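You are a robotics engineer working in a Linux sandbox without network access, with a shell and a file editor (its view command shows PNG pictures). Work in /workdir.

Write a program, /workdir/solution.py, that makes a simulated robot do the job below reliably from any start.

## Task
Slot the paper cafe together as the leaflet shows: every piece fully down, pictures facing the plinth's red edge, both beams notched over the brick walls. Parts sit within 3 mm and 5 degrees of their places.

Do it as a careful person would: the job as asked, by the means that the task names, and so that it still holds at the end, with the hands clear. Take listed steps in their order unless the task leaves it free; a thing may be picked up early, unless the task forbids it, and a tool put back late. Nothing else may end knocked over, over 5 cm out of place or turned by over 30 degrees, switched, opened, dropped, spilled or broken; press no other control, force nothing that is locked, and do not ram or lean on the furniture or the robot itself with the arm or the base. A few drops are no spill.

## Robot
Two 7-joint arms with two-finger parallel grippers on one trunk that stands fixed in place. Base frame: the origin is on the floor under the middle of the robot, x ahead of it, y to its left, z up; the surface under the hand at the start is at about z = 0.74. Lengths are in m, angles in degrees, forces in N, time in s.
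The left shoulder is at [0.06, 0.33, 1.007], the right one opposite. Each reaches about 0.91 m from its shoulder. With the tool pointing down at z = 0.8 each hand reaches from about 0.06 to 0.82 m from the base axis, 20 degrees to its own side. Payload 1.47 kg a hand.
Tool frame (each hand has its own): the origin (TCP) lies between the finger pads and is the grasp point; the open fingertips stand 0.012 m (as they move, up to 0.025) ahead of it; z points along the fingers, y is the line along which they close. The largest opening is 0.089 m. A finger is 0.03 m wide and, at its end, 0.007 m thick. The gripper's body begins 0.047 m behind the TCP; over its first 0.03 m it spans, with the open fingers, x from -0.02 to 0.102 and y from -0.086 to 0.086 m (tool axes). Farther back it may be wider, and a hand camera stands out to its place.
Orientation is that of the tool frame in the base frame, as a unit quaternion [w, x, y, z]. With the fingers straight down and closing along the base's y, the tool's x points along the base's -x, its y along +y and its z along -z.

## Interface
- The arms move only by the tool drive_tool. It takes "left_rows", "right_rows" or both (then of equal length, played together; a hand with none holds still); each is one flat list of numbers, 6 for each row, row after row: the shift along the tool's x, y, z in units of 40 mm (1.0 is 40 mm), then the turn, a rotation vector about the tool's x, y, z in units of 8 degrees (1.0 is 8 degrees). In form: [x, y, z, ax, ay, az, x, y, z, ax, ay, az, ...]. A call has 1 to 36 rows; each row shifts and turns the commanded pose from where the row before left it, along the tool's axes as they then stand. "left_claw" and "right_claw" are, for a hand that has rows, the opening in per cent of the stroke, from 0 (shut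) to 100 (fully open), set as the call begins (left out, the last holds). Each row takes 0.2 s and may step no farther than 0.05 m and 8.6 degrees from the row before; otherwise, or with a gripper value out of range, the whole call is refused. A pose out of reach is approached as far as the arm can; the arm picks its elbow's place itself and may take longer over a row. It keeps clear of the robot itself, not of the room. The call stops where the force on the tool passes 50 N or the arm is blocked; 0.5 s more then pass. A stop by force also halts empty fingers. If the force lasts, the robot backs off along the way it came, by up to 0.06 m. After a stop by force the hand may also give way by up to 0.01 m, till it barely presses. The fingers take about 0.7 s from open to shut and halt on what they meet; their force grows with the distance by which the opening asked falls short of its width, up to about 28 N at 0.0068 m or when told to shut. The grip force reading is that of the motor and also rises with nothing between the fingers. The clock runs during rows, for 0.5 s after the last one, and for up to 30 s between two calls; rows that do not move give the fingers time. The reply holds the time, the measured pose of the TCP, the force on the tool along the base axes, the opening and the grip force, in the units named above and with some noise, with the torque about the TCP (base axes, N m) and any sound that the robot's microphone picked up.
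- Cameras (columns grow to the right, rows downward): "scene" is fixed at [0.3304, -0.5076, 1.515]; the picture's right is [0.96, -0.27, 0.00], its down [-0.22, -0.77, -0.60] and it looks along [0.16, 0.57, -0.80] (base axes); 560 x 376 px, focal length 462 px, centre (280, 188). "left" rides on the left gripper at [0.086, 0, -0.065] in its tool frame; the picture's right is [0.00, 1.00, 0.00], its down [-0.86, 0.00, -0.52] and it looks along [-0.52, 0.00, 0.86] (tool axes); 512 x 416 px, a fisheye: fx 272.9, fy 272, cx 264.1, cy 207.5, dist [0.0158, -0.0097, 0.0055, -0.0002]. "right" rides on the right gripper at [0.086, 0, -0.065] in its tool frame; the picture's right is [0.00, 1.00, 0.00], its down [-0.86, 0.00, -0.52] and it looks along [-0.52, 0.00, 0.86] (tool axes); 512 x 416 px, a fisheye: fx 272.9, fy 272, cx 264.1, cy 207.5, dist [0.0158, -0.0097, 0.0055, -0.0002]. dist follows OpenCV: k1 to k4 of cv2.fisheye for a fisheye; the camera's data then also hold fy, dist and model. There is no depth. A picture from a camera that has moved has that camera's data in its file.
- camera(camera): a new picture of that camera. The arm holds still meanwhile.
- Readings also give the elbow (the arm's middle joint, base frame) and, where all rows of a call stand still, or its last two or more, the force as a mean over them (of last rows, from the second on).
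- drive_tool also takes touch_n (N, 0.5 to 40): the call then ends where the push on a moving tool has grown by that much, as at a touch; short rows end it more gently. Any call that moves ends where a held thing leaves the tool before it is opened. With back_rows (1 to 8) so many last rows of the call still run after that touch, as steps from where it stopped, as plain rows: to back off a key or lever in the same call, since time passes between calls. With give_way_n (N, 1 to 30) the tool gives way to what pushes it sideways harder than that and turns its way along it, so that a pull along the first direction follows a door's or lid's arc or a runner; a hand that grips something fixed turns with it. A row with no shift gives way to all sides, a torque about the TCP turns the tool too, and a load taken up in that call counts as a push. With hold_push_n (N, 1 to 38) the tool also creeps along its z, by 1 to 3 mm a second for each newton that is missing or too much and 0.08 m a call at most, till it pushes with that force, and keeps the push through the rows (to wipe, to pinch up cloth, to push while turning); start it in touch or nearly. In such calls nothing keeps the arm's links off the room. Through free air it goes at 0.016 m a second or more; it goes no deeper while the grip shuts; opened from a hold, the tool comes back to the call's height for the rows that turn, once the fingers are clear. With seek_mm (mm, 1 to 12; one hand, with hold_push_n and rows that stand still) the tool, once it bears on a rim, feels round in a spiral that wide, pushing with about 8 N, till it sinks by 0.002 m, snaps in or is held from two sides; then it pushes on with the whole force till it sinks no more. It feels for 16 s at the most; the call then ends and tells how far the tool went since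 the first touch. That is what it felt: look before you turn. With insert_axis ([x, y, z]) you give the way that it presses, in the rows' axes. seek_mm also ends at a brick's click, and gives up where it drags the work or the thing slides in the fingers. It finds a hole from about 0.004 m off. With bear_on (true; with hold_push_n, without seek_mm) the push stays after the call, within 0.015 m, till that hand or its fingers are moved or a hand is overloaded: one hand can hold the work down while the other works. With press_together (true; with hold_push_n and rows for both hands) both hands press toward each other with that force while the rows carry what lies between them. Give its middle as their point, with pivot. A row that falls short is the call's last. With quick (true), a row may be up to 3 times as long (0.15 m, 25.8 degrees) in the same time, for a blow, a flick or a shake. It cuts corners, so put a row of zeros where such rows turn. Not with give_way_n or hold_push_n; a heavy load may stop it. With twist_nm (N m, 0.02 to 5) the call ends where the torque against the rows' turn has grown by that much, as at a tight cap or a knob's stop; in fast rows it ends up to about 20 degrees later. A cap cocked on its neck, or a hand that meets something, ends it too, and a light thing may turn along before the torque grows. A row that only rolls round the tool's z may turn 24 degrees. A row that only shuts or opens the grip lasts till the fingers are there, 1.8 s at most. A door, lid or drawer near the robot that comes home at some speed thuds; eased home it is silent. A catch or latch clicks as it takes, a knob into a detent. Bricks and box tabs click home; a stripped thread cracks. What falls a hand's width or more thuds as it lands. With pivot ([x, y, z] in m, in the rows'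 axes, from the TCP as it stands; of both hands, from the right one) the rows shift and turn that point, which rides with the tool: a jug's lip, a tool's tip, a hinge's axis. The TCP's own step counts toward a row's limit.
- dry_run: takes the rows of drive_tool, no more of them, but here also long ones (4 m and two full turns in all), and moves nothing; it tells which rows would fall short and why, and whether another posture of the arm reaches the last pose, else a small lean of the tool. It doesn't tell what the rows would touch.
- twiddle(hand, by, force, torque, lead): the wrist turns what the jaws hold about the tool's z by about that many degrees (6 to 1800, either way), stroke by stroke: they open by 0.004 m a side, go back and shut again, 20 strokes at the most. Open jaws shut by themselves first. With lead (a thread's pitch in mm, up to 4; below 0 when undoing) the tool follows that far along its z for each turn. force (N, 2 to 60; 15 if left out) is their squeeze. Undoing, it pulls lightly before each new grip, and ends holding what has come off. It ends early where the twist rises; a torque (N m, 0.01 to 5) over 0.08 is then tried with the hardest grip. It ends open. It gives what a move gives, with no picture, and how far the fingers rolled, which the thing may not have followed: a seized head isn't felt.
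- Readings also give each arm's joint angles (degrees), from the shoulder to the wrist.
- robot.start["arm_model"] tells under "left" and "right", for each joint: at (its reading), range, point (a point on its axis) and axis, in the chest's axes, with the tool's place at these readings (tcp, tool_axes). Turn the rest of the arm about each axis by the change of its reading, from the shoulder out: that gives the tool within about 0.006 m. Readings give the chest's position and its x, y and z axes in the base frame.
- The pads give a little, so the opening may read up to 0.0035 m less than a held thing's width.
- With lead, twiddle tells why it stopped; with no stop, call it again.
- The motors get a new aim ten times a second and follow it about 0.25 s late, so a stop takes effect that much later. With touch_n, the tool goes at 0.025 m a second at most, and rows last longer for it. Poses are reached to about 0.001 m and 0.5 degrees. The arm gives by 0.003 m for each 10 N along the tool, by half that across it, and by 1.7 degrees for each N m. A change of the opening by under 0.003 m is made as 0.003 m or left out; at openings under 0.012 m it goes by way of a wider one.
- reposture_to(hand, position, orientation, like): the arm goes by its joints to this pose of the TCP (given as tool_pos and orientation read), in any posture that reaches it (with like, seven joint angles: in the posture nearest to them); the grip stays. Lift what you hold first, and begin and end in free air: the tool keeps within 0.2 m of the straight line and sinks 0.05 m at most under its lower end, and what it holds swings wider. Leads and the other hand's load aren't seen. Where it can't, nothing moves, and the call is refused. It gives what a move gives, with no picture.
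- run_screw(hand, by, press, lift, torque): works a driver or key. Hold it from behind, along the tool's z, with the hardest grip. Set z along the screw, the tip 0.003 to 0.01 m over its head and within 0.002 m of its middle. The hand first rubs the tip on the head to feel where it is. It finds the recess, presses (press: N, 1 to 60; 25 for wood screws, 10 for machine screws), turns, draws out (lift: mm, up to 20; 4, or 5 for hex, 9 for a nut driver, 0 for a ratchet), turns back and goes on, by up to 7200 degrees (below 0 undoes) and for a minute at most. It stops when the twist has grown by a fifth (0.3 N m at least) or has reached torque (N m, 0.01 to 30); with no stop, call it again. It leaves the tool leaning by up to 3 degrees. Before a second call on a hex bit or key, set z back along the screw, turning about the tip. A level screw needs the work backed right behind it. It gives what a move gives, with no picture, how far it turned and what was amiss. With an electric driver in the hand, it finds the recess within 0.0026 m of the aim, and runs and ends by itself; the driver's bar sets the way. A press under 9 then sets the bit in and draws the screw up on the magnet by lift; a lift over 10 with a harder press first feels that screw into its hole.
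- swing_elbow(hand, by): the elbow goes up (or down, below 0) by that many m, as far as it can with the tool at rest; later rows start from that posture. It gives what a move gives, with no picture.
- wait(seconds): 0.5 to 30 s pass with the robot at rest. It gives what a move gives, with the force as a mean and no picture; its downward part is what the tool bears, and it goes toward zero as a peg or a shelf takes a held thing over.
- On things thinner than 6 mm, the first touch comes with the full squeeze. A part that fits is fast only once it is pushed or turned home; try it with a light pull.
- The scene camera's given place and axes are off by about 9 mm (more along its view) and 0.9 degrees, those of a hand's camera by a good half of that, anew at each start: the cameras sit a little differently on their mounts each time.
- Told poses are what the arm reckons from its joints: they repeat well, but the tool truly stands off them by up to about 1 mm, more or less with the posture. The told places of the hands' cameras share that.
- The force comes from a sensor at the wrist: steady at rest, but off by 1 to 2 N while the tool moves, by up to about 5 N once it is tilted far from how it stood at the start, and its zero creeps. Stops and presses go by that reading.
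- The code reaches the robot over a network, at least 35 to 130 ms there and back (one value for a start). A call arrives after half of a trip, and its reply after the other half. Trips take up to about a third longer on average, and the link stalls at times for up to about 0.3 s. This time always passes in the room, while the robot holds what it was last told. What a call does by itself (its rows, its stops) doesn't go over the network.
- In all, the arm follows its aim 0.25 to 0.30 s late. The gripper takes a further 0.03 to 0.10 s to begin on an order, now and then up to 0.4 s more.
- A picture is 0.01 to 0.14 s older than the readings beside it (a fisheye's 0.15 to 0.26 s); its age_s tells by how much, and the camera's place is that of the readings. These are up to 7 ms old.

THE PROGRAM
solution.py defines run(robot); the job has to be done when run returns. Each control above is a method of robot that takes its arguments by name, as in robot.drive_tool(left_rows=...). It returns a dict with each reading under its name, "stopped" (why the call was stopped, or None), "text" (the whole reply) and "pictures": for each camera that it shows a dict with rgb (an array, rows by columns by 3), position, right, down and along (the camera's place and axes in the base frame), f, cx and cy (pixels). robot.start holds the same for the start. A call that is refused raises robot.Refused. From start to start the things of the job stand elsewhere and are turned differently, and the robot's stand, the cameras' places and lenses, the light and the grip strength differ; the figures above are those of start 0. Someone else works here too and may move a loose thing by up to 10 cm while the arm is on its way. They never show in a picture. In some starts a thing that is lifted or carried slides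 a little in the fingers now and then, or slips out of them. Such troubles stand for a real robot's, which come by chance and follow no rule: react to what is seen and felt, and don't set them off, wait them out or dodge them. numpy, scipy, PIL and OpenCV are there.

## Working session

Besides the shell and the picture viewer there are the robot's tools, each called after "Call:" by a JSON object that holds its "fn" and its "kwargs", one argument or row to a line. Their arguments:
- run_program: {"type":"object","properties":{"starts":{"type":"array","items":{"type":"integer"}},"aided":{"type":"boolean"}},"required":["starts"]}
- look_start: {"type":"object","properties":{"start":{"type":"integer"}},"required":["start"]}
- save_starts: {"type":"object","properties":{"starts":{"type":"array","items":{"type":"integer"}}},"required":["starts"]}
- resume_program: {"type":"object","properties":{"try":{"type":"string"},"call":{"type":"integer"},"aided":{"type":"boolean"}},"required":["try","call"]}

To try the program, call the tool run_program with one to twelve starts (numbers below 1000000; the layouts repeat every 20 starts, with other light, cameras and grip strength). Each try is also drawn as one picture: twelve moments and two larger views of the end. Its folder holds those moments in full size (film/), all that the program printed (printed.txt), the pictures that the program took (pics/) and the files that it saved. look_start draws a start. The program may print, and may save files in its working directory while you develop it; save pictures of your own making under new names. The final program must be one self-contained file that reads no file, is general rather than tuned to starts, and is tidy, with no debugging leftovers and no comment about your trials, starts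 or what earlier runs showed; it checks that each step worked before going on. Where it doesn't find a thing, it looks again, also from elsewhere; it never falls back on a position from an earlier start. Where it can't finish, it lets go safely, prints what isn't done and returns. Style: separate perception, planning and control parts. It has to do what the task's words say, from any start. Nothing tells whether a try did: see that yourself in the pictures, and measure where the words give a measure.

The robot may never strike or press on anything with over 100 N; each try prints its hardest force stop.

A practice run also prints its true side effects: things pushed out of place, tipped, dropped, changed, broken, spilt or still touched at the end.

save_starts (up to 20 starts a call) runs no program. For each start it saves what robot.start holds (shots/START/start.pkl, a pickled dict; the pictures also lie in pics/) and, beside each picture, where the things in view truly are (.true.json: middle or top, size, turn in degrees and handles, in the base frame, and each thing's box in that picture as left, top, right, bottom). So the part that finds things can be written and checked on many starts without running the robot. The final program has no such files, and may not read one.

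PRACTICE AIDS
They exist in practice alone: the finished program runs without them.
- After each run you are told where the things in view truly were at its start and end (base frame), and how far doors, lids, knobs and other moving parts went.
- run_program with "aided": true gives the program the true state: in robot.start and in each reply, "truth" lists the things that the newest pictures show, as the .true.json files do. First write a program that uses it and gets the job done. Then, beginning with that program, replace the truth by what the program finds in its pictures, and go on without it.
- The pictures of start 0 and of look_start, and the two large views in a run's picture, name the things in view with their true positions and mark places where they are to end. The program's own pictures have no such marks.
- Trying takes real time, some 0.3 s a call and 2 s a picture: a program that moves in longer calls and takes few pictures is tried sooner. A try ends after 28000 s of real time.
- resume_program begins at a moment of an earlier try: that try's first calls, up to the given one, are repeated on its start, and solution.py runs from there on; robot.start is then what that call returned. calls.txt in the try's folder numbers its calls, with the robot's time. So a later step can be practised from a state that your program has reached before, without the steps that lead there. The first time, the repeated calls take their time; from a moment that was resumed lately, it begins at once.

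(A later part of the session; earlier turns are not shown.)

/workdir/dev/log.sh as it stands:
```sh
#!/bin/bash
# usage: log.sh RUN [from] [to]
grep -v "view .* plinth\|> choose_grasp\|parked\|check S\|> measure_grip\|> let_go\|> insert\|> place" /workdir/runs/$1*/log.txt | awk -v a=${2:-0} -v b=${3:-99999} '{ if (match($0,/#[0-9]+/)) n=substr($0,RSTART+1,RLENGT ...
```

Call:
{"fn": "run_program", "kwargs": {
  "starts": [38,39,40,41]
}}

```text
start 38: the program ran to its end; ended at 1057 s after 528 calls; force stops 0; side effects: none; picture: runs/031_start38/film.png
truly, at the start (base frame, m): espresso machine cutout middle [0.55, -0.115, 0.787], turned -90.0 degrees; dresser cutout middle [0.55, -0.205, 0.79], turned -90.0 degrees; counter cutout middle [0.55, 0.315, 0.781], turned -90.0 degrees; pot plant cutout middle [0.55, 0.22, 0.783], turned -90.0 degrees; red chair cutout middle [0.475, -0.105, 0.778], turned -90.0 degrees; round table cutout middle [0.475, 0.35, 0.776], turned -90.0 degrees; blue chair cutout middle [0.475, 0.22, 0.778], turned -90.0 degrees; flower box cutout middle [0.475, -0.21, 0.771], turned -90.0 degrees; chalkboard cutout middle [0.475, 0.282, 0.775], turned -90.0 degrees; striped wall cutout middle [0.647, 0.06, 0.807], turned -90.0 degrees; brick wall cutout middle [0.64, 0.282, 0.807], turned -90.0 degrees; brick wall cutout middle [0.64, -0.162, 0.807], turned -90.0 degrees; bunting beam cutout middle [0.41, 0.282, 0.764], turned -90.0 degrees; awning beam cutout middle [0.41, -0.162, 0.77], turned -90.0 degrees; chequered plinth middle [0.52, 0.06, 0.759], turned -90.0 degrees; blue project board middle [0.525, 0.06, 0.751], turned -90.0 degrees
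truly, at the end (base frame, m): espresso machine cutout middle [0.555, 0.096, 0.792], turned -90.0 degrees; dresser cutout middle [0.556, 0.027, 0.795], turned -90.0 degrees; counter cutout middle [0.528, 0.08, 0.785], turned -90.0 degrees; pot plant cutout middle [0.528, 0.008, 0.788], turned -90.0 degrees; red chair cutout middle [0.5, 0.092, 0.783], turned -90.0 degrees; round table cutout middle [0.5, 0.058, 0.78], turned -90.0 degrees; blue chair cutout middle [0.5, 0.023, 0.783], turned -90.0 degrees; flower box cutout middle [0.467, 0.11, 0.776], turned -90.0 degrees; chalkboard cutout middle [0.467, 0.005, 0.78], turned -90.0 degrees; striped wall cutout middle [0.586, 0.06, 0.811], turned -90.0 degrees; brick wall cutout middle [0.519, 0.14, 0.811], turned -180.0 degrees; brick wall cutout middle [0.519, -0.02, 0.811], turned -180.0 degrees; bunting beam cutout middle [0.559, 0.06, 0.86], turned -90.0 degrees; awning beam cutout middle [0.479, 0.06, 0.866], turned -90.0 degrees
espresso machine: it slipped out of the fingers
pot plant: it slipped out of the fingers
blue chair: it slipped out of the fingers
The cafe is built.

start 39: the program ran to its end; ended at 912 s after 471 calls; force stops 0; side effects: none; picture: runs/031_start39/film.png
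truly, at the start (base frame, m): espresso machine cutout middle [0.6, -0.315, 0.787], turned -90.0 degrees; dresser cutout middle [0.6, -0.405, 0.79], turned -90.0 degrees; counter cutout middle [0.6, 0.115, 0.781], turned -90.0 degrees; pot plant cutout middle [0.6, 0.02, 0.783], turned -90.0 degrees; red chair cutout middle [0.525, -0.305, 0.778], turned -90.0 degrees; round table cutout middle [0.525, 0.15, 0.776], turned -90.0 degrees; blue chair cutout middle [0.525, 0.02, 0.778], turned -90.0 degrees; flower box cutout middle [0.525, -0.41, 0.771], turned -90.0 degrees; chalkboard cutout middle [0.525, 0.082, 0.775], turned -90.0 degrees; striped wall cutout middle [0.697, -0.14, 0.807], turned -90.0 degrees; brick wall cutout middle [0.69, 0.082, 0.807], turned -90.0 degrees; brick wall cutout middle [0.69, -0.362, 0.807], turned -90.0 degrees; bunting beam cutout middle [0.46, 0.082, 0.764], turned -90.0 degrees; awning beam cutout middle [0.46, -0.362, 0.77], turned -90.0 degrees; chequered plinth middle [0.57, -0.14, 0.759], turned -90.0 degrees; blue project board middle [0.575, -0.14, 0.751], turned -90.0 degrees
truly, at the end (base frame, m): espresso machine cutout middle [0.609, -0.104, 0.792], turned -90.0 degrees; dresser cutout middle [0.609, -0.175, 0.795], turned -90.0 degrees; counter cutout middle [0.58, -0.121, 0.785], turned -90.0 degrees; pot plant cutout middle [0.58, -0.192, 0.788], turned -90.0 degrees; red chair cutout middle [0.552, -0.108, 0.783], turned -90.0 degrees; round table cutout middle [0.552, -0.142, 0.78], turned -90.0 degrees; blue chair cutout middle [0.552, -0.177, 0.783], turned -90.0 degrees; flower box cutout middle [0.519, -0.09, 0.776], turned -90.0 degrees; chalkboard cutout middle [0.519, -0.194, 0.78], turned -90.0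 degrees; striped wall cutout middle [0.635, -0.14, 0.811], turned -90.0 degrees; brick wall cutout middle [0.571, -0.06, 0.811], turned 0.0 degrees; brick wall cutout middle [0.571, -0.22, 0.811], turned 180.0 degrees; bunting beam cutout middle [0.612, -0.14, 0.86], turned -90.0 degrees; awning beam cutout middle [0.531, -0.14, 0.866], turned -90.0 degrees; chequered plinth middle [0.571, -0.14, 0.759], turned -90.0 degrees
bunting beam: it is not in its seat
The cafe is built.

start 40: the program ran to its end; ended at 804 s after 457 calls; force stops 0; side effects: none; picture: runs/031_start40/film.png
truly, at the start (base frame, m): espresso machine cutout middle [0.45, -0.115, 0.787], turned -90.0 degrees; dresser cutout middle [0.45, -0.205, 0.79], turned -90.0 degrees; counter cutout middle [0.45, 0.315, 0.781], turned -90.0 degrees; pot plant cutout middle [0.45, 0.22, 0.783], turned -90.0 degrees; red chair cutout middle [0.375, -0.105, 0.778], turned -90.0 degrees; round table cutout middle [0.375, 0.35, 0.776], turned -90.0 degrees; blue chair cutout middle [0.375, 0.22, 0.778], turned -90.0 degrees; flower box cutout middle [0.375, -0.21, 0.771], turned -90.0 degrees; chalkboard cutout middle [0.375, 0.282, 0.775], turned -90.0 degrees; striped wall cutout middle [0.547, 0.06, 0.807], turned -90.0 degrees; brick wall cutout middle [0.54, 0.282, 0.807], turned -90.0 degrees; brick wall cutout middle [0.54, -0.162, 0.807], turned -90.0 degrees; bunting beam cutout middle [0.31, 0.282, 0.764], turned -90.0 degrees; awning beam cutout middle [0.31, -0.162, 0.77], turned -90.0 degrees; chequered plinth middle [0.42, 0.06, 0.759], turned -90.0 degrees; blue project board middle [0.425, 0.06, 0.751], turned -90.0 degrees
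truly, at the end (base frame, m): espresso machine cutout middle [0.457, 0.096, 0.792], turned -90.0 degrees; dresser cutout middle [0.456, 0.025, 0.795], turned -90.0 degrees; counter cutout middle [0.43, 0.079, 0.785], turned -90.0 degrees; pot plant cutout middle [0.429, 0.008, 0.788], turned -90.0 degrees; red chair cutout middle [0.402, 0.092, 0.783], turned -90.0 degrees; round table cutout middle [0.402, 0.057, 0.78], turned -90.0 degrees; blue chair cutout middle [0.402, 0.023, 0.783], turned -90.0 degrees; flower box cutout middle [0.369, 0.11, 0.776], turned -90.0 degrees; chalkboard cutout middle [0.368, 0.005, 0.78], turned -90.0 degrees; striped wall cutout middle [0.485, 0.059, 0.811], turned -90.0 degrees; brick wall cutout middle [0.421, 0.14, 0.811], turned 180.0 degrees; brick wall cutout middle [0.42, -0.02, 0.811], turned 180.0 degrees; bunting beam cutout middle [0.461, 0.059, 0.86], turned -90.0 degrees; awning beam cutout middle [0.38, 0.059, 0.866], turned -90.0 degrees; chequered plinth middle [0.421, 0.06, 0.759], turned -90.0 degrees; blue project board middle [0.426, 0.06, 0.751], turned -90.0 degrees
counter: it does not go in
counter: it does not go in
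The cafe is built.

start 41: the program ran to its end; ended at 815 s after 447 calls; force stops 0; side effects: none; picture: runs/031_start41/film.png
truly, at the start (base frame, m): espresso machine cutout middle [0.6, -0.265, 0.787], turned -90.0 degrees; dresser cutout middle [0.6, -0.355, 0.79], turned -90.0 degrees; counter cutout middle [0.6, 0.165, 0.781], turned -90.0 degrees; pot plant cutout middle [0.6, 0.07, 0.783], turned -90.0 degrees; red chair cutout middle [0.525, -0.255, 0.778], turned -90.0 degrees; round table cutout middle [0.525, 0.2, 0.776], turned -90.0 degrees; blue chair cutout middle [0.525, 0.07, 0.778], turned -90.0 degrees; flower box cutout middle [0.525, -0.36, 0.771], turned -90.0 degrees; chalkboard cutout middle [0.525, 0.132, 0.775], turned -90.0 degrees; striped wall cutout middle [0.697, -0.09, 0.807], turned -90.0 degrees; brick wall cutout middle [0.69, 0.132, 0.807], turned -90.0 degrees; brick wall cutout middle [0.69, -0.312, 0.807], turned -90.0 degrees; bunting beam cutout middle [0.46, 0.132, 0.764], turned -90.0 degrees; awning beam cutout middle [0.46, -0.312, 0.77], turned -90.0 degrees; chequered plinth middle [0.57, -0.09, 0.759], turned -90.0 degrees; blue project board middle [0.575, -0.09, 0.751], turned -90.0 degrees
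truly, at the end (base frame, m): espresso machine cutout middle [0.608, -0.053, 0.792], turned -90.0 degrees; dresser cutout middle [0.61, -0.123, 0.795], turned -90.0 degrees; counter cutout middle [0.581, -0.069, 0.785], turned -90.0 degrees; pot plant cutout middle [0.581, -0.141, 0.788], turned -90.0 degrees; red chair cutout middle [0.553, -0.056, 0.783], turned -90.0 degrees; round table cutout middle [0.553, -0.091, 0.78], turned -90.0 degrees; blue chair cutout middle [0.553, -0.126, 0.783], turned -90.0 degrees; flower box cutout middle [0.52, -0.039, 0.776], turned -90.0 degrees; chalkboard cutout middle [0.52, -0.143, 0.78], turned -90.0 degrees; striped wall cutout middle [0.636, -0.089, 0.811], turned -90.0 degrees; brick wall cutout middle [0.573, -0.009, 0.811], turned 0.0 degrees; brick wall cutout middle [0.572, -0.169, 0.811], turned 180.0 degrees; bunting beam cutout middle [0.612, -0.089, 0.86], turned -90.0 degrees; awning beam cutout middle [0.533, -0.089, 0.866], turned -90.0 degrees
bunting beam: it is not in its seat
The cafe is built.
```

```bash
cd /workdir; ls runs | tail -6; ls runs/031_start39; ls runs/031_start39/film | head -20; cat runs/031_start39/printed.txt; tail -5 runs/031_start39/calls.txt; md5sum solution.py; cat src/[1-9]_*.py | md5sum
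```

```text
030_start36
030_start37
031_start38
031_start39
031_start40
031_start41
calls.txt
film
film.png
pics
printed.txt
solution.py
00_0s.png
01_39s.png
02_61s.png
03_121s.png
04_154s.png
05_223s.png
06_278s.png
07_396s.png
08_498s.png
09_690s.png
10_811s.png
11_912s.png
bunting beam: it is not in its seat
The cafe is built.
467 903.4 s drive_tool
468 905.5 s drive_tool
469 905.6 s camera
470 910.0 s dry_run
471 912.2 s drive_tool
34a6f4b3c5d1bf035e51c570bfa0f8c3  solution.py
34a6f4b3c5d1bf035e51c570bfa0f8c3  -
```

View /workdir/runs/031_start39/film.png

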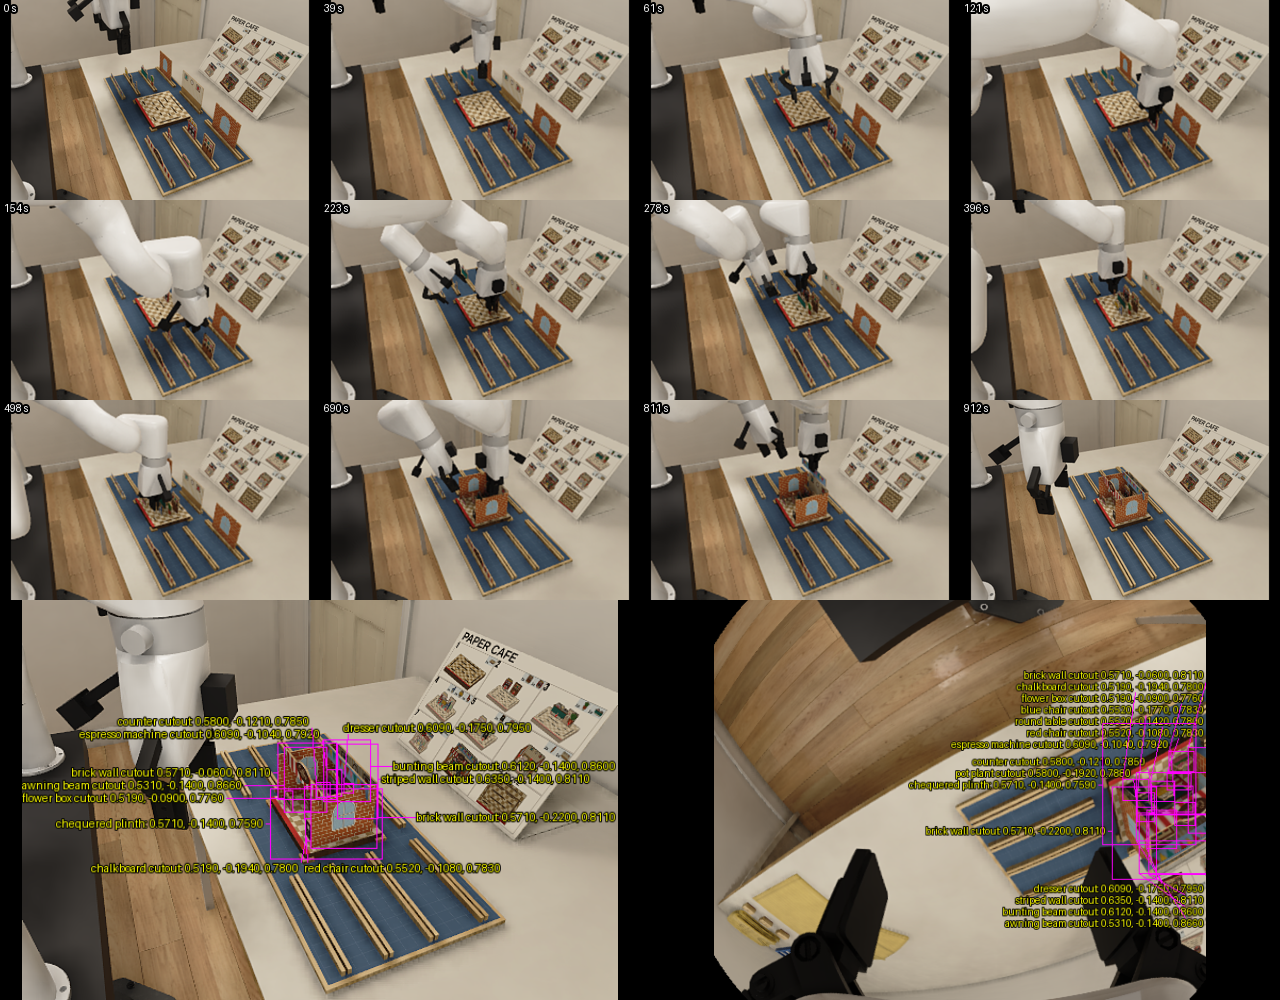

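```bash
cd /workdir; ls runs/031_start39/pics | grep -v json | tail -30; tail -90 runs/031_start39/calls.txt | awk '{printf "%s:%s:%s ", $1,$2,$4}'; echo; grep -l "not in its seat" runs/0[23]*/printed.txt; grep -c "does not go in" runs/0[23]*/printed.txt | grep -v ":0"; cat dev/v1.py dev/brief.sh dev/resume.py
```

```text
379_right.png
387_right.png
392_right.png
401_right.png
405_left.png
411_left.png
415_left.png
421_right.png
428_left.png
429_left.png
430_left.png
435_left.png
438_left.png
442_left.png
445_left.png
448_left.png
453_left.png
456_left.png
459_left.png
465_right.png
469_left.png
473_left.png
478_right.png
489_left.png
493_left.png
499_right.png
502_left.png
508_left.png
513_left.png
520_right.png
382:708.0:camera 383:709.0:camera 384:709.9:camera 385:710.9:dry_run 386:715.4:drive_tool 387:715.8:dry_run 388:719.4:drive_tool 389:719.6:camera 390:720.3:dry_run 391:723.1:drive_tool 392:723.3:camera 393:724.0:dry_run 394:727.9:drive_tool 395:728.0:camera 396:728.6:dry_run 397:734.7:drive_tool 398:734.9:camera 399:753.2:dry_run 400:760.7:drive_tool 401:760.9:camera 402:761.7:dry_run 403:769.5:drive_tool 404:770.8:drive_tool 405:771.0:camera 406:782.9:dry_run 407:790.6:drive_tool 408:790.7:camera 409:791.8:dry_run 410:793.6:drive_tool 411:793.8:camera 412:794.5:dry_run 413:801.3:drive_tool 414:803.3:reposture_to 415:803.4:dry_run 416:807.1:drive_tool 417:807.2:camera 418:808.0:dry_run 419:811.5:drive_tool 420:811.6:camera 421:818.3:drive_tool 422:820.0:drive_tool 423:821.4:drive_tool 424:821.9:camera 425:823.2:dry_run 426:826.4:drive_tool 427:826.9:dry_run 428:833.8:drive_tool 429:833.9:camera 430:834.6:dry_run 431:836.5:drive_tool 432:838.5:drive_tool 433:839.6:drive_tool 434:841.4:drive_tool 435:843.7:drive_tool 436:844.1:dry_run 437:847.4:drive_tool 438:847.6:dry_run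 439:853.3:drive_tool 440:853.4:camera 441:854.4:dry_run 442:856.1:drive_tool 443:856.2:camera 444:856.9:dry_run 445:863.8:drive_tool 446:865.8:reposture_to 447:865.9:dry_run 448:869.6:drive_tool 449:869.8:camera 450:870.6:dry_run 451:874.0:drive_tool 452:874.2:camera 453:880.7:drive_tool 454:882.3:drive_tool 455:883.8:drive_tool 456:884.3:dry_run 457:887.1:drive_tool 458:887.3:camera 459:888.0:dry_run 460:894.7:drive_tool 461:895.1:dry_run 462:896.8:drive_tool 463:897.0:camera 464:897.5:dry_run 465:900.7:drive_tool 466:901.2:dry_run 467:903.4:drive_tool 468:905.5:drive_tool 469:905.6:camera 470:910.0:dry_run 471:912.2:drive_tool 
runs/029_start32/printed.txt
runs/031_start39/printed.txt
runs/031_start41/printed.txt
runs/022_start24/printed.txt:1
runs/022_start25/printed.txt:2
runs/026_start24/printed.txt:2
runs/031_start40/printed.txt:2
from lib import *
V=views_of(sys.argv[1]); calls=list(map(int,sys.argv[2:]))
P=[panel(expected_view(d)[0]) for d in V if d['call'] in calls]
save('a',[[p[0] for p in P],[p[1] for p in P]])
#!/bin/bash
# usage: brief.sh RUN from to  (short log)
/workdir/dev/log.sh $1 $2 $3 | grep -v " near S\|> unfold\|> fetch\|^  \|^ *File\|^ *\^\|^ *~" | sed 's/^ *[0-9.]* #/#/; s/ centre / /; s/cpu [0-9.]*//; s/stopped in row //; s/G(\[[^]]*\]/G(/; s/anywhere S(\[[^]]*\]/any/; s/\. \]/]/g; s/\. / /g; s/\.\]/]/g' | cut -c1-135
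"""usage: resume.py RUN call  -> dev/x_resume.py restoring the state of the last attempt that began at or before that call"""
import sys, glob, pickle, base64
run, call = sys.argv[1], int(sys.argv[2])
S = pickle.load(open(glob.glob(f'/workdir/runs/{run}*/states.pkl')[0], 'rb'))
s = [s for s in S if s['call'] <= call][-1]
open('/workdir/dev/x_resume.py', 'w').write(f'''
import base64
STATE = pickle.loads(base64.b64decode({base64.b64encode(pickle.dumps(s))!r}))
DEV['start'], DEV['calls'] = STATE['readings'], STATE['call']
DEV['limit'] = STATE['call'] + {int(sys.argv[3]) if len(sys.argv) > 3 else 1100}
def _init(self, robot, name, readings):
    self.robot, self.name, self.readings, self.side = robot, name, readings, 1 if name == 'left' else -1
    self.chest = frame(np.multiply(readings['chest position'], 1000))
    self.__dict__.update(STATE['arms'][name == 'right'])
Arm.__init__ = _init
def _prepare(self):
    self.scene.unsurveyed = []
    for p, (pose, seen, attempts, *rest) in zip(self.scene.pieces, STATE['pieces']):
        p.pose, p.last_pose, p.attempts = pose, seen if np.ndim(seen) == 2 else frame(seen) @ STANDING @ inv(p.art.centre), min(attempts, 2)
        if rest: p.hint = rest[0]
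    for a in self.arms:
        a.held = next((p for p in self.scene.pieces if p.name == a.held), None)
    if self.scene.pieces[9].seated() and not all(p.seated() for p in self.scene.pieces[10:]): Builder.inspect = lambda *a: None
Builder.prepare = _prepare
''')
print('resume at call', s['call'])
```

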